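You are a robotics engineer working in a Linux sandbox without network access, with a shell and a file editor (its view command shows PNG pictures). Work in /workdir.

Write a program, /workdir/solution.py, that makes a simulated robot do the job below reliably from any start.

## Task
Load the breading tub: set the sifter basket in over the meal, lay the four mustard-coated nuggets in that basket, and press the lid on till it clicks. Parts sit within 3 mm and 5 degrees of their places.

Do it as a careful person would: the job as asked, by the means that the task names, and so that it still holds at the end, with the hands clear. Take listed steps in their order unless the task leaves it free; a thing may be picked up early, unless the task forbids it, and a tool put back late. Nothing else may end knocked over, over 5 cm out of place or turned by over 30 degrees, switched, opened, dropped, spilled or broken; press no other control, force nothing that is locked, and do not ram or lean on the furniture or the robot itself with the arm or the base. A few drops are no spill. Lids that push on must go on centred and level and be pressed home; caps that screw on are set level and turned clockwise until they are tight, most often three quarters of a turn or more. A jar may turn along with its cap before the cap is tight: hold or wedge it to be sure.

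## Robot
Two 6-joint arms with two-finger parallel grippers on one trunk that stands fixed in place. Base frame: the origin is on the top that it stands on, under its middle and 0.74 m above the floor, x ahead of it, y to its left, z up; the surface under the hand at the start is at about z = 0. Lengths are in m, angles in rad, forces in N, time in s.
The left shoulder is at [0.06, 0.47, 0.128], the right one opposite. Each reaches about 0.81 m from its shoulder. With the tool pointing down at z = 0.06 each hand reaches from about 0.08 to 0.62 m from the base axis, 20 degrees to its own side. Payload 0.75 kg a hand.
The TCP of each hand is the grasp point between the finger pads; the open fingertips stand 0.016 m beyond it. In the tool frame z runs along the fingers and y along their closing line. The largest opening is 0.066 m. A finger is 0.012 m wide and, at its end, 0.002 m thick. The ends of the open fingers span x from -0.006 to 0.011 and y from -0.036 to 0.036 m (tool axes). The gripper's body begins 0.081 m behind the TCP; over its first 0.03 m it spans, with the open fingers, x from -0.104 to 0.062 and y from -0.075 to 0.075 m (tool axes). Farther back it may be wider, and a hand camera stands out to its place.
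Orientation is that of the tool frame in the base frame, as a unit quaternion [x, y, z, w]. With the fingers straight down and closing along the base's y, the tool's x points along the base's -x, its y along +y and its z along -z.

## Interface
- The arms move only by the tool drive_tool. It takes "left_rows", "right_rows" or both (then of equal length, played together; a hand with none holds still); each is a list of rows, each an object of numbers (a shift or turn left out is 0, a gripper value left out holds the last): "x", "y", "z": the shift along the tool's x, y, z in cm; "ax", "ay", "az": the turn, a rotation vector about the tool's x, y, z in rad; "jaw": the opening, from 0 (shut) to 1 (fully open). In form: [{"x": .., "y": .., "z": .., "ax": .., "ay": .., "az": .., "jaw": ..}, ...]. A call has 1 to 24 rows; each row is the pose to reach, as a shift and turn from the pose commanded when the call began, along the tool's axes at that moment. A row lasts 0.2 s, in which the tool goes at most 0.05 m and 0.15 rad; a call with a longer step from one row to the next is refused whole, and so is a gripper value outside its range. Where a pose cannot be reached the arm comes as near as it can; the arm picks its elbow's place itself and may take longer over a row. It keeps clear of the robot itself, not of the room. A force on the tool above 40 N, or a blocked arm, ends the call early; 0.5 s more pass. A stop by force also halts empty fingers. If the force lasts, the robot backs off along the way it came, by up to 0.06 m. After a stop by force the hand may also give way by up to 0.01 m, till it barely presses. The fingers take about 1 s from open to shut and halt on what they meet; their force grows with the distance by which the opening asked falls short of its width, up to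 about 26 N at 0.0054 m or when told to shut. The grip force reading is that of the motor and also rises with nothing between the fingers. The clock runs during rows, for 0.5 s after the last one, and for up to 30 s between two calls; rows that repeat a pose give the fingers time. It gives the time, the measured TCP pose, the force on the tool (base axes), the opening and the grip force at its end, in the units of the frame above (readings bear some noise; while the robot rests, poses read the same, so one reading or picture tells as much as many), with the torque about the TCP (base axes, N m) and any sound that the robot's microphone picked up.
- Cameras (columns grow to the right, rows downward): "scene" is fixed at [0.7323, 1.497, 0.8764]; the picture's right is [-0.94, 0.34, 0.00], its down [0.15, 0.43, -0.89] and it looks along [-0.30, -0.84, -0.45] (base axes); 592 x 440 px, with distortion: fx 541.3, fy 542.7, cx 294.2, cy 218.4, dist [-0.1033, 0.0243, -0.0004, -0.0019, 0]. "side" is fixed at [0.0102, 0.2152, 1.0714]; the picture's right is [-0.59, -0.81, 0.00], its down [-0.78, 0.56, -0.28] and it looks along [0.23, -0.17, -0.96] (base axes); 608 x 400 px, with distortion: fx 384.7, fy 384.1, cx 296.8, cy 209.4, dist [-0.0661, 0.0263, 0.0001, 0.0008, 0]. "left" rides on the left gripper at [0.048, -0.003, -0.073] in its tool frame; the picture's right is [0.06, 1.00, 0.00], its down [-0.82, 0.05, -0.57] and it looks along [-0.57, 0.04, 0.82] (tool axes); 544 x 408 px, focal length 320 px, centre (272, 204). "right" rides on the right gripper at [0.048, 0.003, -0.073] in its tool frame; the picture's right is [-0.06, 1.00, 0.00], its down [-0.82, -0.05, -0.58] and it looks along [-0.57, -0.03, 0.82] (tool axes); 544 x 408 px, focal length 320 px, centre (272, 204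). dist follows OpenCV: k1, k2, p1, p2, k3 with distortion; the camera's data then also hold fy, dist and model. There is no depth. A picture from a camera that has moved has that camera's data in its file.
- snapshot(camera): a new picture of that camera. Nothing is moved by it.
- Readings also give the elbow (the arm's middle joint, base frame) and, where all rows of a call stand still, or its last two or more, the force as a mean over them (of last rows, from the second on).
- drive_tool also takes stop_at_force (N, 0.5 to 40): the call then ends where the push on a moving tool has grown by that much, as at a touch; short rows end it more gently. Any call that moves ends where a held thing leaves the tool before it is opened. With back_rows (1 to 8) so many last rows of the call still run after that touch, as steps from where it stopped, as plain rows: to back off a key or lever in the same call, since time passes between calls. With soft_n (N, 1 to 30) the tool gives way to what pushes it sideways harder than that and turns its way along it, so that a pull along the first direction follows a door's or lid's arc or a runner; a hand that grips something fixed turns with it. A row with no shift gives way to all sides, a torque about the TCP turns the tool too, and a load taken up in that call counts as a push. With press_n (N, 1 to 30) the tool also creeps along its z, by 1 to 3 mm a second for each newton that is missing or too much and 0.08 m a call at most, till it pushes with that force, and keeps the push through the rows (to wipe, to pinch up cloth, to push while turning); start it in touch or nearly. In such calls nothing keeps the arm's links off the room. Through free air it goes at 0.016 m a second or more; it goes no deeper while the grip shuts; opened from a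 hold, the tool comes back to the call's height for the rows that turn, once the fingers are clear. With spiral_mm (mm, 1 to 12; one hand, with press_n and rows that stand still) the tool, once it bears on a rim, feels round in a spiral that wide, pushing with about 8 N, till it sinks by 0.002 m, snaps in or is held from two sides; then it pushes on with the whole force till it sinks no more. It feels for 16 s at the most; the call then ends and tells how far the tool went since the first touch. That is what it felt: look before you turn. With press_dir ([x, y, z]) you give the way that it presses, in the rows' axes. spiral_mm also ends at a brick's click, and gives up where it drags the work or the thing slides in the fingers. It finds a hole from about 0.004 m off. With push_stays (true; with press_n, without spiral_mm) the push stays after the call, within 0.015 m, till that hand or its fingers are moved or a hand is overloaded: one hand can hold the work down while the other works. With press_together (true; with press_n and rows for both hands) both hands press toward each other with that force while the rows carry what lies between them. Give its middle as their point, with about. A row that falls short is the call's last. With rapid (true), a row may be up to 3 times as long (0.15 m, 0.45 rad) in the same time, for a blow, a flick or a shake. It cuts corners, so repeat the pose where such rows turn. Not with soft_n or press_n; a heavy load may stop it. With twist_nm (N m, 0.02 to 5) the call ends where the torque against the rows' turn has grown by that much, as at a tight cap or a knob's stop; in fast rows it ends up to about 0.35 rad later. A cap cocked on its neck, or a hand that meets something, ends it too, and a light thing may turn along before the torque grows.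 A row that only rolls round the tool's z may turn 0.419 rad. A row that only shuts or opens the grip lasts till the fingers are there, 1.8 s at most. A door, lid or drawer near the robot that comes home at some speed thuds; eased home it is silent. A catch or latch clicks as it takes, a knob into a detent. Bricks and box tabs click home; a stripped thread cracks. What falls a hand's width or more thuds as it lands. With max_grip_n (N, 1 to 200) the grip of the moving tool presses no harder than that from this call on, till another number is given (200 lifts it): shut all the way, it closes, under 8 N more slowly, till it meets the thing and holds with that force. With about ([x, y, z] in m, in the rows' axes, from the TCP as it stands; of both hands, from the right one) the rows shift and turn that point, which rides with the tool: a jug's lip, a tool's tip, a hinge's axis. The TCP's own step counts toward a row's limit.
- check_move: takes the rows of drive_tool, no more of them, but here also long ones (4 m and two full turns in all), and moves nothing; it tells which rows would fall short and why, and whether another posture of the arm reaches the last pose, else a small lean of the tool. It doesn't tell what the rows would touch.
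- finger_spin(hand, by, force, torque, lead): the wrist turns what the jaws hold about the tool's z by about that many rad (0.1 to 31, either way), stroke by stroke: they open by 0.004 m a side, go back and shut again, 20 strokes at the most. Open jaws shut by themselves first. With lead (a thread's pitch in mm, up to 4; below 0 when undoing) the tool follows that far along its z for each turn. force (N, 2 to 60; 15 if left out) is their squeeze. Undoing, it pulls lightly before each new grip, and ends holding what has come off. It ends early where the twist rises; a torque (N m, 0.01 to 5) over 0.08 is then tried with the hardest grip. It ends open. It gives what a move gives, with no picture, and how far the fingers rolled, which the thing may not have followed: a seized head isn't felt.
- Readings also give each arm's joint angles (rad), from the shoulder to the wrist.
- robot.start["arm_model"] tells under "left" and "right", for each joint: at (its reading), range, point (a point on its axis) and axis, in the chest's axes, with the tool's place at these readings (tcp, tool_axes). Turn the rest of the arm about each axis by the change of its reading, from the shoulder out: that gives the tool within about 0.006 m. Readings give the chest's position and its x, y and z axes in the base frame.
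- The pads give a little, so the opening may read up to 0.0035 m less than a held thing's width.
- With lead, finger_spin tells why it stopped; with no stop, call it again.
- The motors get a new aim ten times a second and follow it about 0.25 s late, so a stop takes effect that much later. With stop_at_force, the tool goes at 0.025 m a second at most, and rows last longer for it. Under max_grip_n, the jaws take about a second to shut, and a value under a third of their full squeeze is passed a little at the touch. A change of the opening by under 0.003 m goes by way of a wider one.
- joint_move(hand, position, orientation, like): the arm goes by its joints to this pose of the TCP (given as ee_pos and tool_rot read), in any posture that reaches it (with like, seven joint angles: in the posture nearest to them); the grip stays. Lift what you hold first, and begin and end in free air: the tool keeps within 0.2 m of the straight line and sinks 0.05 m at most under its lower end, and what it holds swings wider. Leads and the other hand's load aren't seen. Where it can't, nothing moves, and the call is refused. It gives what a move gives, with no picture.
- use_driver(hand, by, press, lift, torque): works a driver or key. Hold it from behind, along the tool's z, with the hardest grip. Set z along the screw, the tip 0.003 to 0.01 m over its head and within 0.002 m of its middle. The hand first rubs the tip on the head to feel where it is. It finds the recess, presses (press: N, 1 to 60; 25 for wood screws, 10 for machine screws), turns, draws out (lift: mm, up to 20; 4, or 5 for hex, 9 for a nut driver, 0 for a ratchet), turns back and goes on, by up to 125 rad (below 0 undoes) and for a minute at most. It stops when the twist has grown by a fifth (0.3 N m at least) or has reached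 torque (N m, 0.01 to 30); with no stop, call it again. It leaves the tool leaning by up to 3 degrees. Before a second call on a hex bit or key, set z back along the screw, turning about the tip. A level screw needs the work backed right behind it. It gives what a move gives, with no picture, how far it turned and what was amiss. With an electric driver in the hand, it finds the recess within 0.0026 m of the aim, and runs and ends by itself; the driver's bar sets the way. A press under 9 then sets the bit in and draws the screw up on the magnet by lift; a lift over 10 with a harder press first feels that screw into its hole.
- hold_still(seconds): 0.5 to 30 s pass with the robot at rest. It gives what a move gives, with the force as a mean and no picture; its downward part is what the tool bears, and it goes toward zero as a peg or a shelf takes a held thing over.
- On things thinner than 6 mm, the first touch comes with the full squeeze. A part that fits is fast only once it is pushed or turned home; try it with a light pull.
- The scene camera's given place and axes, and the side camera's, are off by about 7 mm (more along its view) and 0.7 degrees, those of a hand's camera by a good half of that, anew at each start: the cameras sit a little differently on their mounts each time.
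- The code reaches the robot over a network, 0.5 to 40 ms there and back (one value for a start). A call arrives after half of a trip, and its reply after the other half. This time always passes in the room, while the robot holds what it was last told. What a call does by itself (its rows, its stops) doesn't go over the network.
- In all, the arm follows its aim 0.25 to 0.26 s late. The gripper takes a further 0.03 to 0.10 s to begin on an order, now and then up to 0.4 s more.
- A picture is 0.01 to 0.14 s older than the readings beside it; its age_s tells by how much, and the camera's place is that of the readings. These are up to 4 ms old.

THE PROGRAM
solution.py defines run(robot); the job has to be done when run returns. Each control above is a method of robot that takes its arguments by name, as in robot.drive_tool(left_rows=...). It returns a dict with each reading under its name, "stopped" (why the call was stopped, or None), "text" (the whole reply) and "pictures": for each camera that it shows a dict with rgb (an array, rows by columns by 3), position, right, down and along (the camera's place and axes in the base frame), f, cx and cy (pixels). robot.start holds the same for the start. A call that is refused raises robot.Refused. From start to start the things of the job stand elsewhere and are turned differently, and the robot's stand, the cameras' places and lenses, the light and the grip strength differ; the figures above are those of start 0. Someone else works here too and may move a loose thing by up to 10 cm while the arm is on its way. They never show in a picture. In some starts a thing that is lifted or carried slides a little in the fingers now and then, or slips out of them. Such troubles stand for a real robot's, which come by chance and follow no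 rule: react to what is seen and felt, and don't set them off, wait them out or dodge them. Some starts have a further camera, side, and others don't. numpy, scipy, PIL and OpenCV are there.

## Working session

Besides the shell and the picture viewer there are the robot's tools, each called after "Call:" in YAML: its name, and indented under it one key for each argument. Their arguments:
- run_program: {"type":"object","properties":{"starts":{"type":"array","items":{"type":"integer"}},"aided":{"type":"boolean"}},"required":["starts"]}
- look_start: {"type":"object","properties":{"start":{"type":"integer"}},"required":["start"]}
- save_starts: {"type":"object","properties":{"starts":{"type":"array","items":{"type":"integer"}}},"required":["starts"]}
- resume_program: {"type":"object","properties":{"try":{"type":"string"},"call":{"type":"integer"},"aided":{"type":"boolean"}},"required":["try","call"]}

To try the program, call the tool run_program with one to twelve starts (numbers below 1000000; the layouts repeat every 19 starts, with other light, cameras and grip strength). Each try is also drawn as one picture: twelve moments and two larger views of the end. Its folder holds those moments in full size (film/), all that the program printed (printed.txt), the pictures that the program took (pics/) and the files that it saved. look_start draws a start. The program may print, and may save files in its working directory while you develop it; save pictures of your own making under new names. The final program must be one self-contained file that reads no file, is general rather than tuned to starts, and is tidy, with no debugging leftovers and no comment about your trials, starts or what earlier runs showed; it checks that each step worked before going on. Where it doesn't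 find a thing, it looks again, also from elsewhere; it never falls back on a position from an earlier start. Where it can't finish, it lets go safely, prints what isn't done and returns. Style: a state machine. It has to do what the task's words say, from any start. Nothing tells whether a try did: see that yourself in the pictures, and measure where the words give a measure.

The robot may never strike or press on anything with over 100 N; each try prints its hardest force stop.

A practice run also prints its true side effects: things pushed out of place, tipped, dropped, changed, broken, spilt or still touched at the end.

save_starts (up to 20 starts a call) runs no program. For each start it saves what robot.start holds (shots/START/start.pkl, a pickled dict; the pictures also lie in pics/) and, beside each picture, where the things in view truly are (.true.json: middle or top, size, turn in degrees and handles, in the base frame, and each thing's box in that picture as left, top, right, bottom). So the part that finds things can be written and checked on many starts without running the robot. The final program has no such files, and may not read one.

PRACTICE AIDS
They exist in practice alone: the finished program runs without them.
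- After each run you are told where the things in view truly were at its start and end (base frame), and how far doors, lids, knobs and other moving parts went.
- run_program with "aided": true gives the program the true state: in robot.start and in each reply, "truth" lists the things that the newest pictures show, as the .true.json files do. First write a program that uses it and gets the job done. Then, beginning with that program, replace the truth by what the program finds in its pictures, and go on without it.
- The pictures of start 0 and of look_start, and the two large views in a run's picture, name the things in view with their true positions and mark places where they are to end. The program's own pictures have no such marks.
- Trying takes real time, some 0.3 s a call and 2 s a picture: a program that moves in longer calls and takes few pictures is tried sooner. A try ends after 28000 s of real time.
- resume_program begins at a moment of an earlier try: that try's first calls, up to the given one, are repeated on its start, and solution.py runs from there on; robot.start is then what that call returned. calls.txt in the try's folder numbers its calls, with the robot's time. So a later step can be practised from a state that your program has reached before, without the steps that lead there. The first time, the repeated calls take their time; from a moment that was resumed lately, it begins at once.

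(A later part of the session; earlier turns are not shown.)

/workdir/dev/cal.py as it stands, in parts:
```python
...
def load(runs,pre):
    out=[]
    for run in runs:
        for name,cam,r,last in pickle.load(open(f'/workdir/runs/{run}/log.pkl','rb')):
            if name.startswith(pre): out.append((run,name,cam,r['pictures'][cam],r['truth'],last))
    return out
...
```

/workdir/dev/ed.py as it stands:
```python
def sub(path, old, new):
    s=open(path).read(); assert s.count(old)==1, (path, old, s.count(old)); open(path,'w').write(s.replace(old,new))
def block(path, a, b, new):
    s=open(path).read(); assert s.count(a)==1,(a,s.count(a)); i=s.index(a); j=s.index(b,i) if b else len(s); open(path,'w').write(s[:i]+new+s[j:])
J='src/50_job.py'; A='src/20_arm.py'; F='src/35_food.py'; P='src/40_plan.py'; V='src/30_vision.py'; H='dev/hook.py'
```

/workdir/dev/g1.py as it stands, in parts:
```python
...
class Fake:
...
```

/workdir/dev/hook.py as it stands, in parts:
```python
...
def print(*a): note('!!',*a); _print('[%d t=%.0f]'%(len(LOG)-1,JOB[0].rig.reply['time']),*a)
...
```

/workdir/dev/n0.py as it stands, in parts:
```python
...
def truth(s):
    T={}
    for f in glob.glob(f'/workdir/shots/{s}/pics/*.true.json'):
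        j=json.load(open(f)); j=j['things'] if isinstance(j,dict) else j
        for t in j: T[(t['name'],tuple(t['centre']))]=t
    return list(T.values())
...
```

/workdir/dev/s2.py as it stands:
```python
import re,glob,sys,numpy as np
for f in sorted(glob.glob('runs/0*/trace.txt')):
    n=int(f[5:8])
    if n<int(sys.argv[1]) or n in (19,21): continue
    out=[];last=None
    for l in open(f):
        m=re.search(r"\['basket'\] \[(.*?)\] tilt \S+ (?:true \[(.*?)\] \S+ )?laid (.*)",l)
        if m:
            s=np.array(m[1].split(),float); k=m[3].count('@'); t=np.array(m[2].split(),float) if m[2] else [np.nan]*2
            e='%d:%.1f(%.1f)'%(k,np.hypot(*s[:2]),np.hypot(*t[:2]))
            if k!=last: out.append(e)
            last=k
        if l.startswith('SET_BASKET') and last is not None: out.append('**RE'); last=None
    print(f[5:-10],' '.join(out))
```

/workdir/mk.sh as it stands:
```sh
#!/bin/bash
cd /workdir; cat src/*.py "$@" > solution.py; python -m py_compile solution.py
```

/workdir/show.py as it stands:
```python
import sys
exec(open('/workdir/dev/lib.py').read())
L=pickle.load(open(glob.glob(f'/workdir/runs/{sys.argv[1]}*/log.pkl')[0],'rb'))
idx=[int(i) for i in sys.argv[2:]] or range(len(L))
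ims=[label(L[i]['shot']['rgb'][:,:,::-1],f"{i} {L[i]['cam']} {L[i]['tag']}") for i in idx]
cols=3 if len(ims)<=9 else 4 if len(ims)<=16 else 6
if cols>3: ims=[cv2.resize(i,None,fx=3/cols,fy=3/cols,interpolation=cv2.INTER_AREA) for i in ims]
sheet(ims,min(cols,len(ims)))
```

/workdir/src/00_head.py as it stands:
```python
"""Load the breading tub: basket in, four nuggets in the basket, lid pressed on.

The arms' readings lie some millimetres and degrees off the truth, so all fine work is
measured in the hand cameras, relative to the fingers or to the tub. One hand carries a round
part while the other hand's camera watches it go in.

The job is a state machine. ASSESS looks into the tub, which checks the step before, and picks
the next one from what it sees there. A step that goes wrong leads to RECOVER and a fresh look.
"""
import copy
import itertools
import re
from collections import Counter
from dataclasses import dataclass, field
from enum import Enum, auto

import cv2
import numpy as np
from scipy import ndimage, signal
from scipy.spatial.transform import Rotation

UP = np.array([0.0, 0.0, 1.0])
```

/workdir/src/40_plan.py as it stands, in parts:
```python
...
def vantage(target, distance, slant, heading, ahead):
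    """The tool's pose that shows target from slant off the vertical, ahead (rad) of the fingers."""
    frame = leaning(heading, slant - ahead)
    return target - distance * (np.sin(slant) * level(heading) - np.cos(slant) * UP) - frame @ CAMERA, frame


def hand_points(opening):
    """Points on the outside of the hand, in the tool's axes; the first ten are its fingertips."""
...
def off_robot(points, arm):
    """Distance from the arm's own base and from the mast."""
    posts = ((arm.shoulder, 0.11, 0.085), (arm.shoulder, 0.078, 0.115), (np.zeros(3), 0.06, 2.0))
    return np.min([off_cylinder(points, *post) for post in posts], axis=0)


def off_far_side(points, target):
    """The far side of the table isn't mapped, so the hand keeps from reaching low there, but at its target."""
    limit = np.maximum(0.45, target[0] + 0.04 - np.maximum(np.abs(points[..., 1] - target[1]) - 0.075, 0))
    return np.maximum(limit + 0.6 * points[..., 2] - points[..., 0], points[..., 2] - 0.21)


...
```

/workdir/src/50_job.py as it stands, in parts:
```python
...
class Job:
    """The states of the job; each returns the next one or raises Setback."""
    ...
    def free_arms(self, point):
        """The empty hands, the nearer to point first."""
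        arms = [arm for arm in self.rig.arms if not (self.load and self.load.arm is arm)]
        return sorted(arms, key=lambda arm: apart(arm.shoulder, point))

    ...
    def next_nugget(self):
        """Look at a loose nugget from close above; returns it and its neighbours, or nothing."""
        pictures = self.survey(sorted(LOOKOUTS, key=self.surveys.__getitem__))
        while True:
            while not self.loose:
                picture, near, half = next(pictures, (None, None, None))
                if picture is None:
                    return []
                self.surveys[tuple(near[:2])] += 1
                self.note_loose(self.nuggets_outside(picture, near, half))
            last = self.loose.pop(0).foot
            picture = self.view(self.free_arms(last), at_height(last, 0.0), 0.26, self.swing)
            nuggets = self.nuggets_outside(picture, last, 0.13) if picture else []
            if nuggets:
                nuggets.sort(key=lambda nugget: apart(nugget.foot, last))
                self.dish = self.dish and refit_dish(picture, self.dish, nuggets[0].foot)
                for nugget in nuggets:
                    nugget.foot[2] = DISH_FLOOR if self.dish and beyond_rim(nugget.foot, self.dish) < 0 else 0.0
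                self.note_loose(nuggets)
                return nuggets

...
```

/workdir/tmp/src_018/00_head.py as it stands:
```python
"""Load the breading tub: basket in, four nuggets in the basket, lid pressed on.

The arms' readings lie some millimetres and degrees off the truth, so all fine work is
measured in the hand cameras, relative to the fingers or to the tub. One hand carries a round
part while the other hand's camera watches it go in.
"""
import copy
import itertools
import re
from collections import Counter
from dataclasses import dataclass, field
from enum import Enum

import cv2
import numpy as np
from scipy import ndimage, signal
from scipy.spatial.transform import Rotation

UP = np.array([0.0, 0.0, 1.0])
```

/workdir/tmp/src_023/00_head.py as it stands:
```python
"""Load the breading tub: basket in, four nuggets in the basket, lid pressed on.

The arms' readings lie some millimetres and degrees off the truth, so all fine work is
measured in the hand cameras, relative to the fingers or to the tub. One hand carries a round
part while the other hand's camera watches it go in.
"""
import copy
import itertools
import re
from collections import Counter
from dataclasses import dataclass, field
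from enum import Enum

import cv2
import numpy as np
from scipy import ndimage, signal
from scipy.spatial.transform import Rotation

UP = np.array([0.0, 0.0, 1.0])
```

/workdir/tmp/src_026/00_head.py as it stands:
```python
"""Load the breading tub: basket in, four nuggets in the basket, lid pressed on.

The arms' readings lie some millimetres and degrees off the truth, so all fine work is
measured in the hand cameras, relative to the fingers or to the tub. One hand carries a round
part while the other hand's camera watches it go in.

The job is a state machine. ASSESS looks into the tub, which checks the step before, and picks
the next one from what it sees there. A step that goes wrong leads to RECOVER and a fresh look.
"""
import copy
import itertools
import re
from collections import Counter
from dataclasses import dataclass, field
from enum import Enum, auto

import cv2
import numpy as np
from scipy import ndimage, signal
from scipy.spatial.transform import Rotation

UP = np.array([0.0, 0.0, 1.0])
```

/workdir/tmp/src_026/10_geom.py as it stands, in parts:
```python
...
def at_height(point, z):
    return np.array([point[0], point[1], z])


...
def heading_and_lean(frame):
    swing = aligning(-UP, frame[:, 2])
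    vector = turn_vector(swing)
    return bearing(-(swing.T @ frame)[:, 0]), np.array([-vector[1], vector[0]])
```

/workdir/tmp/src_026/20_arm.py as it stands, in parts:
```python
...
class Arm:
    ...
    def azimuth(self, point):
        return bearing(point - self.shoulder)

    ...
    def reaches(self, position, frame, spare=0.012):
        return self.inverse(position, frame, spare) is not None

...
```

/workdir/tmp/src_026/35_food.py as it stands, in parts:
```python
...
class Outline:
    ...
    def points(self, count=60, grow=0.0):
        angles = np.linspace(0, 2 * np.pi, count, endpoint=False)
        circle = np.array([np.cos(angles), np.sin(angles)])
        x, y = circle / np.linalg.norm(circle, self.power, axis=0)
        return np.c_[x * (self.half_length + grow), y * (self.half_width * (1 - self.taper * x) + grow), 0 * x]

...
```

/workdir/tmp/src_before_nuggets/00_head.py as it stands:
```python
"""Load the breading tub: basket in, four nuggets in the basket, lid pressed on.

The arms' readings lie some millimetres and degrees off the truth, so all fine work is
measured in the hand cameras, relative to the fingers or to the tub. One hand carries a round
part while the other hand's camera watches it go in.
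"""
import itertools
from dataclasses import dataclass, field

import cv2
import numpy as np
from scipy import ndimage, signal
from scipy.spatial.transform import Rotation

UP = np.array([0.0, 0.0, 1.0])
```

Call:
run_program:
  starts: [146,165,134,138,149,145,147,148]
  aided: true

```text
start 146: the program ran to its end; ended at 552 s after 387 calls; force stops 0; side effects: none; picture: runs/030_start146/film.png
truly, at the start (base frame, m): breading tub middle [0.264, 0.024, 0.046], turned -178.0 degrees; sifter basket middle [0.232, 0.269, 0.031], turned -1.0 degrees; mustard-coated catfish nugget middle [0.283, -0.108, 0.011], turned -80.0 degrees; mustard-coated catfish nugget middle [0.221, -0.324, 0.011], turned 159.0 degrees; mustard-coated catfish nugget middle [0.411, 0.04, 0.011], turned -76.0 degrees; mustard-coated catfish nugget middle [0.325, -0.386, 0.011], turned 59.0 degrees; breading tub lid middle [0.343, 0.49, 0.028], turned 11.0 degrees; green drying board middle [0.347, 0.345, 0.004], turned -90.0 degrees; square glass dish middle [0.355, -0.255, 0.014], turned -90.0 degrees; breading tub leaflet middle [0.607, -0.099, 0.133], turned -89.0 degrees
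truly, at the end (base frame, m): breading tub middle [0.264, 0.024, 0.046], turned -178.0 degrees; sifter basket middle [0.264, 0.024, 0.062], turned -15.0 degrees; mustard-coated catfish nugget middle [0.245, 0.067, 0.053], turned -15.0 degrees; mustard-coated catfish nugget middle [0.227, 0.001, 0.053], turned 127.0 degrees; mustard-coated catfish nugget middle [0.285, -0.014, 0.053], turned -6.0 degrees; mustard-coated catfish nugget middle [0.299, 0.042, 0.053], turned 85.0 degrees; breading tub lid middle [0.264, 0.024, 0.104], turned -59.0 degrees; green drying board middle [0.347, 0.345, 0.004], turned -90.0 degrees; square glass dish middle [0.355, -0.255, 0.014], turned -90.0 degrees; breading tub leaflet middle [0.607, -0.099, 0.133], turned -89.0 degrees
pictures 93 cpu 82

start 165: the program ran to its end; ended at 543 s after 360 calls; force stops 0; side effects: none; picture: runs/030_start165/film.png
truly, at the start (base frame, m): breading tub middle [0.264, 0.024, 0.046], turned -178.0 degrees; sifter basket middle [0.232, 0.269, 0.031], turned -1.0 degrees; mustard-coated catfish nugget middle [0.283, -0.108, 0.011], turned -80.0 degrees; mustard-coated catfish nugget middle [0.221, -0.324, 0.011], turned 159.0 degrees; mustard-coated catfish nugget middle [0.411, 0.04, 0.011], turned -76.0 degrees; mustard-coated catfish nugget middle [0.325, -0.386, 0.011], turned 59.0 degrees; breading tub lid middle [0.343, 0.49, 0.028], turned 11.0 degrees; green drying board middle [0.347, 0.345, 0.004], turned -90.0 degrees; square glass dish middle [0.355, -0.255, 0.014], turned -90.0 degrees; breading tub leaflet middle [0.607, -0.099, 0.133], turned -89.0 degrees
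truly, at the end (base frame, m): breading tub middle [0.263, 0.023, 0.046], turned -178.0 degrees; sifter basket middle [0.263, 0.023, 0.062], turned -15.0 degrees; mustard-coated catfish nugget middle [0.236, 0.062, 0.053], turned 1.0 degrees; mustard-coated catfish nugget middle [0.292, -0.011, 0.053], turned 175.0 degrees; mustard-coated catfish nugget middle [0.23, -0.001, 0.053], turned -21.0 degrees; mustard-coated catfish nugget middle [0.303, 0.044, 0.053], turned 76.0 degrees; breading tub lid middle [0.263, 0.023, 0.104], turned -60.0 degrees; green drying board middle [0.347, 0.345, 0.004], turned -90.0 degrees; square glass dish middle [0.355, -0.255, 0.014], turned -90.0 degrees; breading tub leaflet middle [0.607, -0.099, 0.133], turned -89.0 degrees
[25 t=127] LAY_NUGGET: the basket isn't where it was
[56 t=394] LAY_NUGGET: the left hand was stopped in row 7 (left hand): the held thing left the tool; the commanded pose is now the measured one
pictures 77 cpu 91

start 134: the program ran to its end; ended at 639 s after 454 calls; force stops 0; side effects: none; picture: runs/030_start134/film.png
truly, at the start (base frame, m): breading tub middle [0.355, 0.015, 0.046], turned -85.0 degrees; sifter basket middle [0.237, 0.257, 0.032], turned 127.0 degrees; mustard-coated catfish nugget middle [0.224, -0.235, 0.011], turned 118.0 degrees; mustard-coated catfish nugget middle [0.491, -0.277, 0.011], turned 32.0 degrees; mustard-coated catfish nugget middle [0.394, -0.196, 0.016], turned 2.0 degrees; mustard-coated catfish nugget middle [0.401, -0.121, 0.011], turned -92.0 degrees; breading tub lid middle [0.321, 0.539, 0.027], turned 15.0 degrees; green drying board middle [0.358, 0.365, 0.004], turned -94.0 degrees; square glass dish middle [0.355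, -0.255, 0.014], turned -90.0 degrees; breading tub leaflet middle [0.601, -0.01, 0.133], turned -89.0 degrees
truly, at the end (base frame, m): breading tub middle [0.355, 0.015, 0.046], turned -85.0 degrees; sifter basket middle [0.357, 0.015, 0.062], turned 116.0 degrees; mustard-coated catfish nugget middle [0.38, -0.025, 0.053], turned -172.0 degrees; mustard-coated catfish nugget middle [0.319, -0.003, 0.053], turned -73.0 degrees; mustard-coated catfish nugget middle [0.337, 0.055, 0.053], turned -110.0 degrees; mustard-coated catfish nugget middle [0.399, 0.041, 0.053], turned 153.0 degrees; breading tub lid middle [0.355, 0.015, 0.104], turned -62.0 degrees; green drying board middle [0.358, 0.365, 0.004], turned -94.0 degrees; square glass dish middle [0.355, -0.255, 0.014], turned -90.0 degrees
[56 t=317] TAKE_NUGGET: the nugget isn't where it was
[61 t=369] LAY_NUGGET: the right hand was stopped in row 5 (right hand): the held thing left the tool; the commanded pose is now the measured one
[74 t=484] LAY_NUGGET: the right hand was stopped in row 5 (right hand): the held thing left the tool; the commanded pose is now the measured one
pictures 96 cpu 88

start 138: the program ran to its end; ended at 439 s after 326 calls; force stops 0; side effects: none; picture: runs/030_start138/film.png
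truly, at the start (base frame, m): breading tub middle [0.355, -0.095, 0.046], turned -90.0 degrees; sifter basket middle [0.308, 0.122, 0.032], turned 91.0 degrees; mustard-coated catfish nugget middle [0.326, -0.225, 0.011], turned 73.0 degrees; mustard-coated catfish nugget middle [0.502, -0.506, 0.011], turned -167.0 degrees; mustard-coated catfish nugget middle [0.291, -0.319, 0.016], turned 41.0 degrees; mustard-coated catfish nugget middle [0.311, -0.5, 0.011], turned -160.0 degrees; breading tub lid middle [0.281, 0.382, 0.027], turned 54.0 degrees; square glass dish middle [0.355, -0.355, 0.014], turned -90.0 degrees; green drying board middle [0.351, 0.247, 0.004], turned -87.0 degrees; breading tub leaflet middle [0.599, -0.118, 0.133], turned -90.0 degrees
truly, at the end (base frame, m): breading tub middle [0.354, -0.094, 0.046], turned -90.0 degrees; sifter basket middle [0.354, -0.094, 0.062], turned 64.0 degrees; mustard-coated catfish nugget middle [0.396, -0.086, 0.053], turned 125.0 degrees; mustard-coated catfish nugget middle [0.313, -0.102, 0.053], turned -43.0 degrees; mustard-coated catfish nugget middle [0.361, -0.142, 0.053], turned 151.0 degrees; mustard-coated catfish nugget middle [0.348, -0.05, 0.053], turned -30.0 degrees; breading tub lid middle [0.354, -0.094, 0.104], turned -4.0 degrees; square glass dish middle [0.355, -0.356, 0.014], turned -90.0 degrees; green drying board middle [0.351, 0.247, 0.004], turned -87.0 degrees; breading tub leaflet middle [0.599, -0.118, 0.133], turned -90.0 degrees
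pictures 82 cpu 64

start 149: the program ran to its end; ended at 449 s after 339 calls; force stops 0; side effects: none; picture: runs/030_start149/film.png
truly, at the start (base frame, m): breading tub middle [0.271, -0.066, 0.046], turned 173.0 degrees; sifter basket middle [0.224, 0.175, 0.032], turned 17.0 degrees; mustard-coated catfish nugget middle [0.265, -0.263, 0.016], turned -82.0 degrees; mustard-coated catfish nugget middle [0.38, -0.442, 0.011], turned -74.0 degrees; mustard-coated catfish nugget middle [0.288, -0.343, 0.016], turned -50.0 degrees; mustard-coated catfish nugget middle [0.171, -0.233, 0.011], turned 94.0 degrees; breading tub lid middle [0.306, 0.486, 0.028], turned -68.0 degrees; square glass dish middle [0.305, -0.305, 0.014], turned -90.0 degrees; breading tub leaflet middle [0.567, -0.014, 0.133], turned -88.0 degrees; green drying board middle [0.311, 0.324, 0.004], turned -84.0 degrees
truly, at the end (base frame, m): breading tub middle [0.271, -0.065, 0.046], turned 174.0 degrees; sifter basket middle [0.27, -0.065, 0.062], turned 9.0 degrees; mustard-coated catfish nugget middle [0.257, -0.024, 0.053], turned -37.0 degrees; mustard-coated catfish nugget middle [0.315, -0.05, 0.053], turned -76.0 degrees; mustard-coated catfish nugget middle [0.286, -0.101, 0.053], turned -22.0 degrees; mustard-coated catfish nugget middle [0.227, -0.078, 0.053], turned 152.0 degrees; breading tub lid middle [0.271, -0.065, 0.104], turned -140.0 degrees; green drying board middle [0.311, 0.324, 0.004], turned -84.0 degrees; square glass dish middle [0.306, -0.305, 0.014], turned -90.0 degrees
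[24 t=95] TAKE_NUGGET: the nugget isn't where it was
pictures 82 cpu 65

start 145: the program ran to its end; ended at 427 s after 313 calls; force stops 0; side effects: none; picture: runs/030_start145/film.png
truly, at the start (base frame, m): breading tub middle [0.232, -0.132, 0.046], turned -177.0 degrees; sifter basket middle [0.271, 0.155, 0.032], turned 85.0 degrees; mustard-coated catfish nugget middle [0.451, -0.376, 0.011], turned -93.0 degrees; mustard-coated catfish nugget middle [0.312, -0.531, 0.011], turned -138.0 degrees; mustard-coated catfish nugget middle [0.376, -0.191, 0.011], turned -7.0 degrees; mustard-coated catfish nugget middle [0.175, -0.354, 0.011], turned -35.0 degrees; breading tub lid middle [0.333, 0.425, 0.027], turned -138.0 degrees; breading tub leaflet middle [0.561, -0.103, 0.133], turned -85.0 degrees; square glass dish middle [0.305, -0.355, 0.014], turned -90.0 degrees; green drying board middle [0.3, 0.246, 0.004], turned -88.0 degrees
truly, at the end (base frame, m): breading tub middle [0.236, -0.133, 0.046], turned -179.0 degrees; sifter basket middle [0.236, -0.133, 0.062], turned 45.0 degrees; mustard-coated catfish nugget middle [0.199, -0.144, 0.053], turned -31.0 degrees; mustard-coated catfish nugget middle [0.28, -0.119, 0.053], turned -38.0 degrees; mustard-coated catfish nugget middle [0.223, -0.088, 0.053], turned -14.0 degrees; mustard-coated catfish nugget middle [0.246, -0.177, 0.053], turned 28.0 degrees; breading tub lid middle [0.236, -0.133, 0.104], turned 133.0 degrees; square glass dish middle [0.305, -0.355, 0.014], turned -90.0 degrees; green drying board middle [0.3, 0.246, 0.004], turned -88.0 degrees; breading tub leaflet middle [0.561, -0.103, 0.133], turned -85.0 degrees
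pictures 79 cpu 72

start 147: the program ran to its end; ended at 371 s after 274 calls; force stops 0; side effects: none; picture: runs/030_start147/film.png
truly, at the start (base frame, m): breading tub middle [0.254, -0.102, 0.046], turned 154.0 degrees; sifter basket middle [0.379, 0.245, 0.032], turned -90.0 degrees; mustard-coated catfish nugget middle [0.295, -0.286, 0.016], turned 121.0 degrees; mustard-coated catfish nugget middle [0.419, -0.532, 0.011], turned 42.0 degrees; mustard-coated catfish nugget middle [0.453, -0.203, 0.011], turned 88.0 degrees; mustard-coated catfish nugget middle [0.326, -0.422, 0.016], turned -139.0 degrees; breading tub lid middle [0.368, 0.454, 0.028], turned -94.0 degrees; square glass dish middle [0.355, -0.355, 0.014], turned -90.0 degrees; breading tub leaflet middle [0.612, -0.121, 0.133], turned -91.0 degrees; green drying board middle [0.354, 0.264, 0.004], turned -90.0 degrees
truly, at the end (base frame, m): breading tub middle [0.254, -0.101, 0.046], turned 154.0 degrees; sifter basket middle [0.254, -0.103, 0.062], turned -125.0 degrees; mustard-coated catfish nugget middle [0.24, -0.061, 0.053], turned 170.0 degrees; mustard-coated catfish nugget middle [0.292, -0.084, 0.053], turned 154.0 degrees; mustard-coated catfish nugget middle [0.268, -0.145, 0.053], turned 1.0 degrees; breading tub lid middle [0.254, -0.101, 0.104], turned -158.0 degrees; square glass dish middle [0.355, -0.355, 0.014], turned -90.0 degrees; green drying board middle [0.354, 0.264, 0.004], turned -90.0 degrees; breading tub leaflet middle [0.612, -0.121, 0.133], turned -91.0 degrees
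pictures 66 cpu 52

start 148: the program ran to its end; ended at 494 s after 365 calls; force stops 0; side effects: none; picture: runs/030_start148/film.png
truly, at the start (base frame, m): breading tub middle [0.332, -0.094, 0.046], turned 83.0 degrees; sifter basket middle [0.213, 0.147, 0.032], turned -75.0 degrees; mustard-coated catfish nugget middle [0.153, -0.056, 0.011], turned 115.0 degrees; mustard-coated catfish nugget middle [0.3, -0.293, 0.016], turned -111.0 degrees; mustard-coated catfish nugget middle [0.447, -0.385, 0.011], turned 172.0 degrees; mustard-coated catfish nugget middle [0.179, -0.447, 0.011], turned -175.0 degrees; breading tub lid middle [0.325, 0.422, 0.028], turned -127.0 degrees; green drying board middle [0.299, 0.283, 0.004], turned -86.0 degrees; square glass dish middle [0.305, -0.355, 0.014], turned -90.0 degrees; breading tub leaflet middle [0.566, -0.086, 0.133], turned -92.0 degrees
truly, at the end (base frame, m): breading tub middle [0.333, -0.093, 0.046], turned 83.0 degrees; sifter basket middle [0.332, -0.093, 0.062], turned -90.0 degrees; mustard-coated catfish nugget middle [0.336, -0.139, 0.053], turned 150.0 degrees; mustard-coated catfish nugget middle [0.328, -0.047, 0.053], turned -45.0 degrees; mustard-coated catfish nugget middle [0.293, -0.097, 0.053], turned -54.0 degrees; breading tub lid middle [0.333, -0.093, 0.104], turned 162.0 degrees; square glass dish middle [0.308, -0.357, 0.014], turned -88.0 degrees; green drying board middle [0.299, 0.283, 0.004], turned -86.0 degrees; breading tub leaflet middle [0.568, -0.086, 0.133], turned -92.0 degrees
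[25 t=105] TAKE_NUGGET: the nugget isn't where it was
[46 t=242] TAKE_NUGGET: the fingers met something on their way round the nugget
pictures 88 cpu 74
```

```bash
cd /workdir && python dev/s2.py 30; grep -H "free \[" runs/030*/trace.txt; for r in 147 148; do grep "laid" runs/030_start$r/trace.txt | tail -1 | cut -c1-200; done; echo; grep -E "refit|grasp |grip |lower|heard|!!|slide|free" runs/030_start148/trace.txt | sed -n 8,34p | cut -c1-150; for r in 134 165; do echo == $r;  grep -B12 "heard.*held thing left" runs/030_start$r/trace.txt | grep -E "refit|grasp |grip |close_in|heard|free|place" | cut -c1-130; done
```

```text
030_start134 0:2.1(2.2) **RE 0:0.7(1.0) 1:1.3(1.0) 2:1.3(1.0) 3:1.3(1.0) 4:1.3(1.0)
030_start138 0:0.5(1.4) 1:0.5(1.0) 2:0.5(1.0) 3:0.1(1.0) 4:0.0(0.0)
030_start145 0:1.5(2.0) **RE 0:0.3(1.4) 1:0.2(1.0) 2:0.3(1.0) 3:0.2(1.0) 4:0.2(1.4)
030_start146 0:1.8(2.2) **RE 0:2.3(2.2) **RE 0:0.4(0.0) 1:0.3(0.0) 2:0.4(0.0) 3:0.4(0.0) 4:0.4(0.0)
030_start147 0:1.3(1.0) 1:1.4(1.0) 2:1.4(2.0) 3:1.3(2.0) 4:1.4(2.0)
030_start148 0:1.3(1.4) 1:1.2(1.4) 2:1.2(1.4) 3:1.2(1.4) 4:1.2(1.4)
030_start149 0:0.5(0.0) 1:2.3(2.0) 2:2.2(2.0) 3:2.2(2.0) **RE 3:0.7(1.0) 4:0.8(1.0)
030_start165 0:0.5(1.0) 1:0.5(1.0) 2:0.4(1.0) 3:0.5(1.0) 4:0.4(1.0)
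runs/030_start134/trace.txt:   [61] free [-5.6  2.1  0. ] from -1.9
runs/030_start134/trace.txt:   [66] free [-4.6 -3.9  0. ] from -1.8
runs/030_start149/trace.txt:   [29] free [-4.6  3.9  0. ] from -1.0
   [65] tub [245.5 -91.3  -0.6] 0.00 ['lid', 'basket'] [ 0.3 -1.4 -0.8] tilt 2.3 true [ 0. -2. 38.] 0 laid ['46@-167 s1.07', '42@25 s1.01', '42@-71 s0.97', '45@107 s0.93']
   [87] tub [343.1 -93.9  -1.4] 0.00 ['basket', 'lid'] [-1.1  0.5 -0.8] tilt 2.5 true [-1.  0. 38.] 0 laid ['45@-86 s1.10', '43@7 s1.03', '40@-174 s0.99', '47@94 s0.91']

   [30] lower right short 0.0 miss [-1.   0.8 -0.2] [2.1 0.5 2.2]
   [30] grip right 33.2 11.8
   [33] lower right short 0.0 miss [-0.5 -1.3 -0.6] [2.2 1.3 1.8]
   [36] refit [ 315.5 -359.5] 0 s0.71
   [36] grasp right [ 316.4 -298.5   28.3] head -20 lean [-6.8  9.8] open 42 clear 6.5 cost 4.6
   [38] lower right short 0.0 miss [ 0.7 -0.5  1. ] [0.8 0.  2.4]
   [38] grip right 29.3 11.8
   [41] lower right short 0.0 miss [0.  0.  0.5] [1.4 1.6 2.2]
   [44] refit [ 311. -361.] 1 s0.53
   [44] grasp right [ 188.9 -456.    20. ] head 5 lean [-9.9  1.4] open 66 clear 6.8 cost 7.5
   [46] lower right short 15.7 miss [ 1.6 -0.4 15.7] [0.5 0.5 2.8]
!! TAKE_NUGGET: the fingers met something on their way round the nugget
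   [50] refit [ 306.5 -365.5] 0 s0.63
   [50] grasp right [ 185.6 -457.9   19.7] head 5 lean [-19.6   0.6] open 66 clear 4.6 cost 16.0
   [52] lower right short 0.0 miss [0.2 0.3 0. ] [1.1 0.1 1.9]
   [52] grip right 58.9 5.1
   [52] slide [ 17.4 -98.5   0. ]
   [54] refit [ 311.  -368.5] 2 s0.08
   [54] grasp right [ 191.  -559.6   20.3] head -74 lean [-5.5 18.7] open 66 clear 19.9 cost 1.5
   [56] lower right short 0.0 miss [-0.5  0.6  0.3] [ 0.8 -0.4  2.7]
   [56] grip right 33.6 11.9
   [59] lower right short 0.0 miss [ 0.9 -0.5  0.5] [1.8 0.7 2.5]
   [65] refit [ 315.5 -370. ] 2 s-0.00
   [65] grasp right [165.  -51.4  21.6] head 25 lean [8.8 4.1] open 66 clear 18.1 cost 0.3
   [67] lower right short 0.0 miss [-1.3  1.8  2.4] [-1.2  1.1  2.3]
   [67] grip right 33.6 11.6
   [70] lower right short 0.0 miss [0.6 0.8 0.7] [1.9 1.8 2.4]
== 134
   [59] refit [ 359. -256.] 3 s0.48
   [59] grasp right [ 227.4 -237.7   21.6] head 19 lean [9.2 3.1] open 56 clear 7.8 cost 2.8
   [60] close_in ['[ 227.  -239.5] -150 s1.17']
   [61] close_in ['[ 226.  -238.5] -150 s1.13']
   [61] grip right 33.4 13.1
   [61] free [-5.6  2.1  0. ] from -1.9
   [61] heard None stopped stopped in row 5 (right hand): the held thing left the tool; the commanded pose is now the measured one
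   [72] refit [ 357.5 -260.5] 1 s0.24
   [72] grasp right [ 461.8 -108.7   24.5] head -0 lean [9.7 6.9] open 48 clear 5.4 cost 4.9
   [73] close_in ['[ 465.5 -107. ] 0 s1.00']
   [74] close_in ['[ 465.5 -105. ] 0 s0.97']
   [74] grip right 33.1 12.2
   [74] heard None stopped stopped in row 5 (right hand): the held thing left the tool; the commanded pose is now the measured one
== 165
   [54] refit [ 375.5 -238. ] -4 s0.03
   [54] grasp left [411.4  43.6  25.6] head -160 lean [-6.8 -9.8] open 66 clear 11.2 cost 2.1
   [55] close_in ['[411.  41.] 20 s1.14']
   [56] close_in ['[409.  41.] 20 s1.12']
   [56] grip left 33.0 9.2
   [56] heard None stopped stopped in row 7 (left hand): the held thing left the tool; the commanded pose is now the measured one
```

```bash
cd /workdir && cat > dev/s5.py <<'E'
import pickle,glob,sys,numpy as np
for f in sorted(glob.glob('runs/0*/log.pkl')):
    if int(f[5:8])<int(sys.argv[1]): continue
    L=pickle.load(open(f,'rb')); last={}
    for i,e in enumerate(L):
        for t in e['truth'] or []:
            if 'leaflet' in t['name'] or 'board' in t['name']:
                c=np.array(t['centre']); k=t['name']
                if k in last and np.abs(c-last[k][0]).max()>0.0011: print(f[5:-8],k,last[k][1],i,(c-last[k][0])*1e3,[L[j]['tag'] for j in range(last[k][1],i+1)][-4:])
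                last[k]=(c,i)
E
python dev/s5.py 16
```

```text
030_start148 breading tub leaflet 27 28 [2. 0. 0.] ['take_nugget view', 'take_nugget view']
```

```bash
cd /workdir && sed -n '/\[22\]/,/\[30\]/p' runs/030_start148/trace.txt | cut -c1-170; python - <<'E'
exec(open('/workdir/dev/lib.py').read())
L=pickle.load(open('runs/030_start148/log.pkl','rb'))
for i in range(24,31):
    l=L[i]['last']
    for h in ('left','right'):
        f=Rotation.from_quat(l[h+'_tool_rot']).as_matrix(); hd,ln=heading_and_lean(f); P=np.array(l[h+'_ee_pos'])+hand_points(.066)@f.T
        print(i,L[i]['cam'],h,np.array(l[h+'_ee_pos'])*1e3,round(np.degrees(hd)),np.degrees(ln),'far',P[P[:,0].argmax()]*1e3,l[h+'_wrist_force'])
print([t for t in L[27]['truth'] if 'leaf' in t['name']])
E
python show.py 030_start148 26 27 28
```

```text
   [22] nuggets_outside ['[ 457. -398.] -105 s1.42', '[ 310.  -300.5] -15 s1.11']
   [22] dish [ 315.5 -367. ] 0 s0.57
   [23] nuggets_outside ['[ 451. -392.] -100 s1.91']
   [23] refit [ 306.5 -365.5] 0 s0.44
   [23] grasp right [ 453.2 -389.    24.5] head 80 lean [-5.1 10.8] open 48 clear 5.9 cost 3.2
   [24] close_in ['[ 449. -391.] -100 s1.13']
   [25] close_in []
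!! TAKE_NUGGET: the nugget isn't where it was
RECOVER t=105 cpu 17
ASSESS t=113 cpu 17
   [26] tub [342.7 -93.7  -0.2] 0.89 ['basket'] [-1.1  0.4 -0.7] tilt 2.6 true [-1.  1. 38.] 0 laid []
TAKE_NUGGET t=116 cpu 18
   [27] nuggets_outside ['[ 499. -359.] -105 s1.30', '[ 310. -299.] -15 s1.12']
   [27] dish [ 315.5 -365.5] 0 s0.67
   [28] nuggets_outside ['[ 492. -353.] -100 s1.90']
   [28] refit [ 311.  -362.5] 0 s0.15
   [28] grasp right [ 493.  -347.4   20.5] head 80 lean [-0.  0.] open 66 clear 8.8 cost 0.3
   [29] close_in ['[ 491. -351.] -100 s1.14']
   [30] close_in ['[ 490. -349.] -100 s1.10']
24 right left [375.8 423.5 177.2] -8 [0.1 0.2] far [514.4 433.2 287.6] [-0.3, -0.5, -1.0]
24 right right [ 463.  -411.2  143.4] 80 [-4.8 10.9] far [ 554.2 -403.9  213.7] [1.3, 0.5, 2.8]
25 right left [375.8 423.6 177.2] -8 [0.1 0.2] far [514.4 433.3 287.6] [-1.0, 1.2, -0.1]
25 right right [ 455.5 -397.7   71.6] 80 [-4.9 11. ] far [ 546.7 -389.7  141.9] [1.6, -0.5, 2.1]
26 right left [375.8 424.7 178.1] -8 [-0.1  0.2] far [515.  434.2 337.9] [-2.0, -0.5, -1.2]
26 right right [ 331.7 -111.2  215.1] 53 [-2.7 -3.5] far [444.8 -11.1 364. ] [-4.9, -8.1, -3.5]
27 right left [376.1 424.6 178.1] -8 [-0.1  0.2] far [515.3 434.4 337.9] [-2.5, 0.1, -0.7]
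27 right right [ 296.3 -375.1  288.1] 46 [-8.6 -8.5] far [ 434.3 -277.1  415.9] [5.1, 2.7, 2.8]
28 right left [376.3 424.8 178.2] -8 [-0.1  0.2] far [515.5 434.6 338. ] [-1.9, -0.6, 0.3]
28 right right [ 501.4 -353.6  180.4] 37 [-9.  -7.1] far [ 650.5 -276.9  310.3] [-9.5, -2.8, -1.3]
29 right left [376.6 424.9 178.3] -8 [0.  0.2] far [515.4 434.9 288.4] [-2.3, -0.4, -0.3]
29 right right [ 493.3 -348.7  139.5] 80 [-0.  -0.3] far [ 578.5 -327.2  214.3] [1.8, 0.5, 2.4]
30 right left [376.6 425.  178.3] -8 [0.  0.2] far [515.4 435.  288.4] [-1.6, -0.1, 0.3]
30 right right [ 492.1 -346.6   68.2] 80 [-0.1  0.2] far [ 577.4 -325.9  143.2] [1.5, -0.1, 2.4]
[{'name': 'breading tub leaflet', 'centre': [0.566, -0.086, 0.133], 'size': [0.42, 0.193, 0.265], 'yaw': -92.0, 'tilt': 0, 'foot_top_z': [0.0, 0.265]}]
```

View /workdir/tmp/a.png

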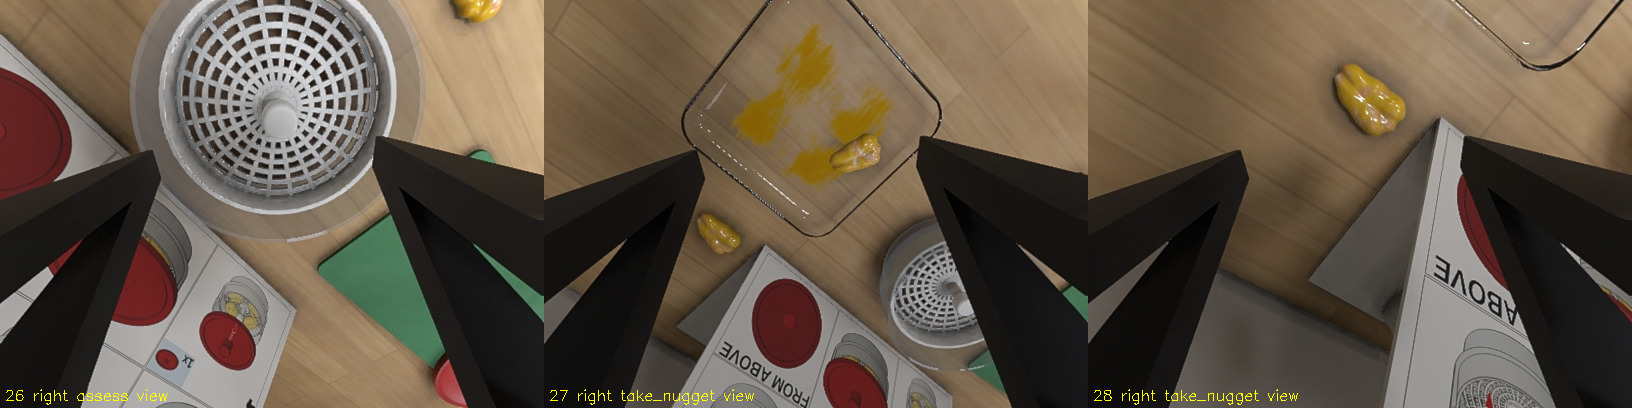

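```bash
cd /workdir && cat > dev/g5.py <<'E'
import sys; sys.argv=['x']
exec(open('/workdir/dev/g1.py').read())
import itertools
def mk(cap):
    def f(points,target):
        limit = np.maximum(0.45, target[0] + 0.04 - np.maximum(np.abs(points[..., 1] - target[1]) - 0.075, 0))
        return np.maximum(limit + 0.6 * points[..., 2] - points[..., 0], points[..., 2] - cap)
    return f
job=S.Job(Fake(0))
def view(target,distance,swing,ahead,far):
    for slant, arm, aside in itertools.product((0.12, 0.25, 0.4, 0.55, 0.7, 0.85), job.free_arms(target), (1.0, 0.5, 0.0)):
        heading = arm.azimuth(target) + aside * swing
        position, frame = S.vantage(target, distance, slant, heading, ahead)
        hand = position + S.hand_points(.066) @ frame.T
        if (position[2] > S.CARRY_Z - 0.012 and arm.reaches(position, frame, 0.02) and min(S.off_robot(hand, arm).min(), far(hand, np.zeros(3)).min()) > 0.01): return '%s%.2f'%(arm.name[0],slant)
    return '-'
for x in np.arange(.40,.62,.03):
    print('%.2f'%x,' '.join('%5s/%-5s'%tuple(view(np.array([x,y,0]),.26,0,.33,mk(c)) for c in (.21,.275)) for y in np.arange(-.55,.2,.1)))
for l in S.LOOKOUTS: print(l,[[view(S.at_height(l,0),.37,s,.36,mk(c)) for c in (.21,.275)] for s in (0,-.6)])
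for s in range(19):
    T=truth(s); t=[t for t in T if 'leaflet' in t['name']]
    if t: print(s,t[0]['centre'],t[0]['yaw'],t[0]['size'])
E
python dev/g5.py
```

```text
Traceback (most recent call last):
  File "/workdir/dev/g5.py", line 9, in <module>
    job=S.Job(Fake(0))
  File "/workdir/solution.py", line 1783, in w
    r=f(*a,**k); after(r,*a,**k); return r
                 ~~~~~^^^^^^^^^^
  File "/workdir/solution.py", line 1786, in <lambda>
    wrap_(Job,'__init__',lambda r,job,robot: install(job))
                                             ~~~~~~~^^^^^
  File "/workdir/solution.py", line 1771, in install
    rig=job.rig; robot=rig.robot; note_truth(robot.start); snap=robot.snapshot; JOB[:]=[job]
                                                                ^^^^^^^^^^^^^^
AttributeError: 'Fake' object has no attribute 'snapshot'
```

```bash
cd /workdir && ./mk.sh && python dev/g5.py
```

```text
0.40 r0.12/r0.12 r0.12/r0.12 r0.12/r0.12 r0.12/r0.12 r0.12/r0.12 r0.40/r0.40 l0.40/l0.40 l0.12/l0.12
0.43 r0.12/r0.12 r0.12/r0.12 r0.12/r0.12 r0.12/r0.12 r0.12/r0.12 r0.40/r0.40 l0.40/l0.40 l0.12/l0.12
0.46 r0.12/r0.25 r0.12/r0.25 r0.12/r0.25 r0.12/r0.25 r0.25/r0.25 r0.40/r0.40 l0.40/l0.40 l0.25/l0.25
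0.49 r0.12/r0.40 r0.12/r0.40 r0.12/r0.40 r0.12/r0.40 r0.25/r0.40 r0.55/r0.55 l0.55/l0.55 l0.25/l0.40
0.52 r0.12/r0.40 r0.12/r0.40 r0.12/r0.40 r0.25/r0.40 r0.40/r0.40 r0.55/r0.55 l0.55/l0.55 l0.40/l0.40
0.55 r0.25/r0.55 r0.25/r0.55 r0.40/r0.55 r0.40/r0.55 r0.40/r0.55 r0.55/r0.55 l0.55/l0.55 l0.40/l0.55
0.58 r0.55/r0.70 r0.55/r0.70 r0.55/r0.70 r0.70/r0.70     -/-         -/-         -/-         -/-    
0.61     -/-         -/-         -/-         -/-         -/-         -/-         -/-         -/-    
(0.26, -0.34) [['r0.12', 'r0.12'], ['r0.12', 'r0.12']]
(0.26, -0.46) [['r0.12', 'r0.12'], ['r0.12', 'r0.12']]
(0.34, -0.22) [['r0.12', 'r0.12'], ['r0.12', 'r0.12']]
(0.3, 0.06) [['l0.25', 'l0.25'], ['l0.25', 'l0.25']]
(0.14, -0.3) [['r0.12', 'r0.12'], ['r0.12', 'r0.12']]
(0.46, -0.3) [['r0.25', 'r0.25'], ['r0.25', 'r0.25']]
(0.22, -0.5) [['r0.12', 'r0.12'], ['r0.12', 'r0.12']]
(0.34, -0.5) [['r0.12', 'r0.12'], ['r0.12', 'r0.12']]
(0.14, 0.14) [['l0.12', 'l0.12'], ['l0.12', 'l0.12']]
(0.46, -0.06) [['r0.40', 'r0.40'], ['r0.40', 'r0.40']]
(0.34, 0.22) [['l0.12', 'l0.12'], ['l0.12', 'l0.12']]
(0.26, 0.5) [['l0.12', 'l0.12'], ['l0.12', 'l0.12']]
(0.22, 0.38) [['l0.12', 'l0.12'], ['l0.12', 'l0.12']]
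0 [0.602, -0.128, 0.133] -96.0 [0.42, 0.193, 0.265]
1 [0.601, -0.009, 0.133] -89.0 [0.42, 0.193, 0.265]
2 [0.617, 0.039, 0.133] -88.0 [0.42, 0.193, 0.265]
3 [0.615, -0.095, 0.133] -90.0 [0.42, 0.193, 0.265]
4 [0.617, -0.083, 0.133] -89.0 [0.42, 0.193, 0.265]
5 [0.599, -0.118, 0.133] -90.0 [0.42, 0.193, 0.265]
6 [0.552, 0.058, 0.133] -90.0 [0.42, 0.193, 0.265]
7 [0.601, 0.097, 0.133] -97.0 [0.42, 0.193, 0.265]
8 [0.558, -0.047, 0.133] -89.0 [0.42, 0.193, 0.265]
9 [0.602, 0.017, 0.133] -90.0 [0.42, 0.193, 0.265]
10 [0.61, -0.026, 0.133] -90.0 [0.42, 0.193, 0.265]
11 [0.607, -0.123, 0.133] -87.0 [0.42, 0.193, 0.265]
12 [0.561, -0.103, 0.133] -85.0 [0.42, 0.193, 0.265]
13 [0.607, -0.099, 0.133] -89.0 [0.42, 0.193, 0.265]
14 [0.612, -0.12, 0.133] -91.0 [0.42, 0.193, 0.265]
15 [0.566, -0.086, 0.133] -92.0 [0.42, 0.193, 0.265]
16 [0.567, -0.014, 0.133] -88.0 [0.42, 0.193, 0.265]
17 [0.612, -0.042, 0.133] -95.0 [0.42, 0.193, 0.265]
18 [0.555, 0.015, 0.133] -87.0 [0.42, 0.193, 0.265]
```

```bash
cd /workdir && python - <<'E'
exec(open('dev/ed.py').read())
sub(P,"points[..., 2] - 0.21)","points[..., 2] - 0.275)")
sub(J,'''            picture = self.view(self.free_arms(last), at_height(last, 0.0), 0.26, self.swing)
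''','''            arms, target = self.free_arms(last), at_height(last, 0.0)
            picture = self.view(arms, target, 0.26, self.swing) or self.view(arms, target, 0.35, self.swing)
''')
E
./mk.sh; (python dev/g1.py $(seq 0 9) > tmp/g1_a.txt 2>&1 & python dev/g1.py $(seq 10 18) > tmp/g1_b.txt 2>&1; wait); cat tmp/g1_a.txt tmp/g1_b.txt | diff tmp/g1_new.txt - | cut -c1-220; sed -i 's/,\.26,0,\.33/,.35,0,.33/' dev/g5.py; python dev/g5.py | head -8
```

```text
0.40 r0.12/r0.12 r0.12/r0.12 r0.12/r0.12 r0.12/r0.12 r0.25/r0.25 r0.40/r0.40 l0.40/l0.40 l0.25/l0.25
0.43 r0.12/r0.12 r0.12/r0.12 r0.12/r0.12 r0.25/r0.25 r0.25/r0.25 r0.40/r0.40 l0.40/l0.40 l0.25/l0.25
0.46 r0.12/r0.12 r0.12/r0.12 r0.12/r0.12 r0.25/r0.25 r0.40/r0.40 r0.40/r0.40 l0.40/l0.40 l0.40/l0.40
0.49 r0.25/r0.25 r0.25/r0.25 r0.25/r0.25 r0.25/r0.25 r0.40/r0.40 r0.55/r0.55 l0.55/l0.55 l0.40/l0.40
0.52 r0.25/r0.25 r0.25/r0.25 r0.25/r0.25 r0.25/r0.25 r0.40/r0.40 r0.55/r0.55 l0.55/l0.55 l0.40/l0.40
0.55 r0.25/r0.25 r0.25/r0.25 r0.25/r0.25 r0.40/r0.40 r0.40/r0.40 r0.55/r0.55 l0.55/l0.55 l0.40/l0.40
0.58 r0.40/r0.40 r0.40/r0.40 r0.40/r0.40 r0.40/r0.40 r0.55/r0.55 r0.70/r0.70 l0.70/l0.70 l0.55/l0.55
0.61 r0.40/r0.40 r0.40/r0.40 r0.40/r0.40 r0.55/r0.55 r0.55/r0.55 r0.70/r0.70 l0.70/l0.70 l0.55/l0.55
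```

```bash
cd /workdir && grep -n "def grasp_nugget" -A30 src/50_job.py; awk 'length>120' src/*.py; python -m pyflakes solution.py 2>&1 | head; grep -n -i -E "truth|open\(|pickle|debug|trial|start [0-9]" solution.py; wc -l solution.py; cp -r src tmp/src_030
```

```text
532:    def grasp_nugget(self, nugget, *others):
533-        """Take a nugget across; where there is no room for that, only slide it to where there is."""
534-        arm, grasp = self.choose_grasp(nugget, others)
535-        self.missed.append(grasp)
536-        self.park(self.rig.other(arm))
537-        self.travel(arm, grasp.back(0.12), grasp.frame)
538-        seen, position, frame = self.close_in(arm, nugget, grasp)
539-        if arm.lower(position, frame) > 0.009:
540-            raise Setback("the fingers met something on their way round the nugget")
541-        end_to_end = abs(grasp.frame[:, 1] @ level(nugget.heading)) > 0.7
542-        arm.grip(0, max_grip_n=6 if end_to_end else 12)
543-        if not (0.045 < arm.width < 0.063 if end_to_end else 0.017 < arm.width < 0.045):
544-            raise Setback("the fingers missed the nugget")
545-        hand, room = grasp.position + hand_points(grasp.opening) @ grasp.frame.T, self.room_round(arm, nugget, others)
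546-        if end_to_end:  # held so, it would slip out if lifted
547-            nugget.foot = nugget.foot + self.slide(arm, roomier_shifts(nugget, hand, room))
548-            arm.grip(OPENING)
549-            return self.rise(arm)
550-        if arm.width > 0.029:  # a narrower grip is on its tapered end and may not hold
551-            self.missed.pop()
552-        heading = heading_and_lean(frame)[0]
553-        heading += np.pi * (abs(wrap(seen.heading - heading)) > np.pi / 2)
554-        middle = frame.T @ (seen.foot + NUGGET.height * UP - arm.position) * [1, 0, 1]
555-        self.load = Load(arm, NUGGET, middle, frame.T @ turn(UP * heading), arm.width, seen.foot)
556-        if nugget.foot[2] < DISH_FLOOR:
557-            self.slide(arm, freeing_shifts(nugget, hand, room))
558-
559-    @staticmethod
560-    def close_in(arm, nugget, grasp):
561-        """Come down on a nugget in two looks; returns it and the grasp's pose, corrected by what they show."""
562-        seen = None
python3.13: No module named pyflakes
3:The arms' readings lie some millimetres and degrees off the truth, so all fine work is
1752 solution.py
```

```bash
cd /workdir && python - <<'E'
exec(open('dev/ed.py').read())
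sub('src/00_head.py',"""The arms' readings lie some millimetres and degrees off the truth, so all fine work is
measured in the hand cameras, relative to the fingers or to the tub. One hand carries a round
part while the other hand's camera watches it go in.""","""The arms' readings are some millimetres and degrees off, so all fine work is measured in the
hand cameras, relative to the fingers or to the tub. One hand carries a round part while the
other hand's camera watches it go in.""")
E
./mk.sh; python - <<'E'
import ast,re
s=open('/workdir/solution.py').read(); t=ast.parse(s)
names=[n.name for n in ast.walk(t) if isinstance(n,(ast.FunctionDef,ast.ClassDef))]+[x.id for n in t.body if isinstance(n,ast.Assign) for tg in n.targets for x in ast.walk(tg) if isinstance(x,ast.Name)]
print('used once:',[n for n in set(names) if len(re.findall(r'\b'+n+r'\b',s))<2 and n.upper() not in s])
E
md5sum solution.py
```

```text
used once: ['run']
32cdfc77a3653acc307cb17c6977c64e  solution.py
```

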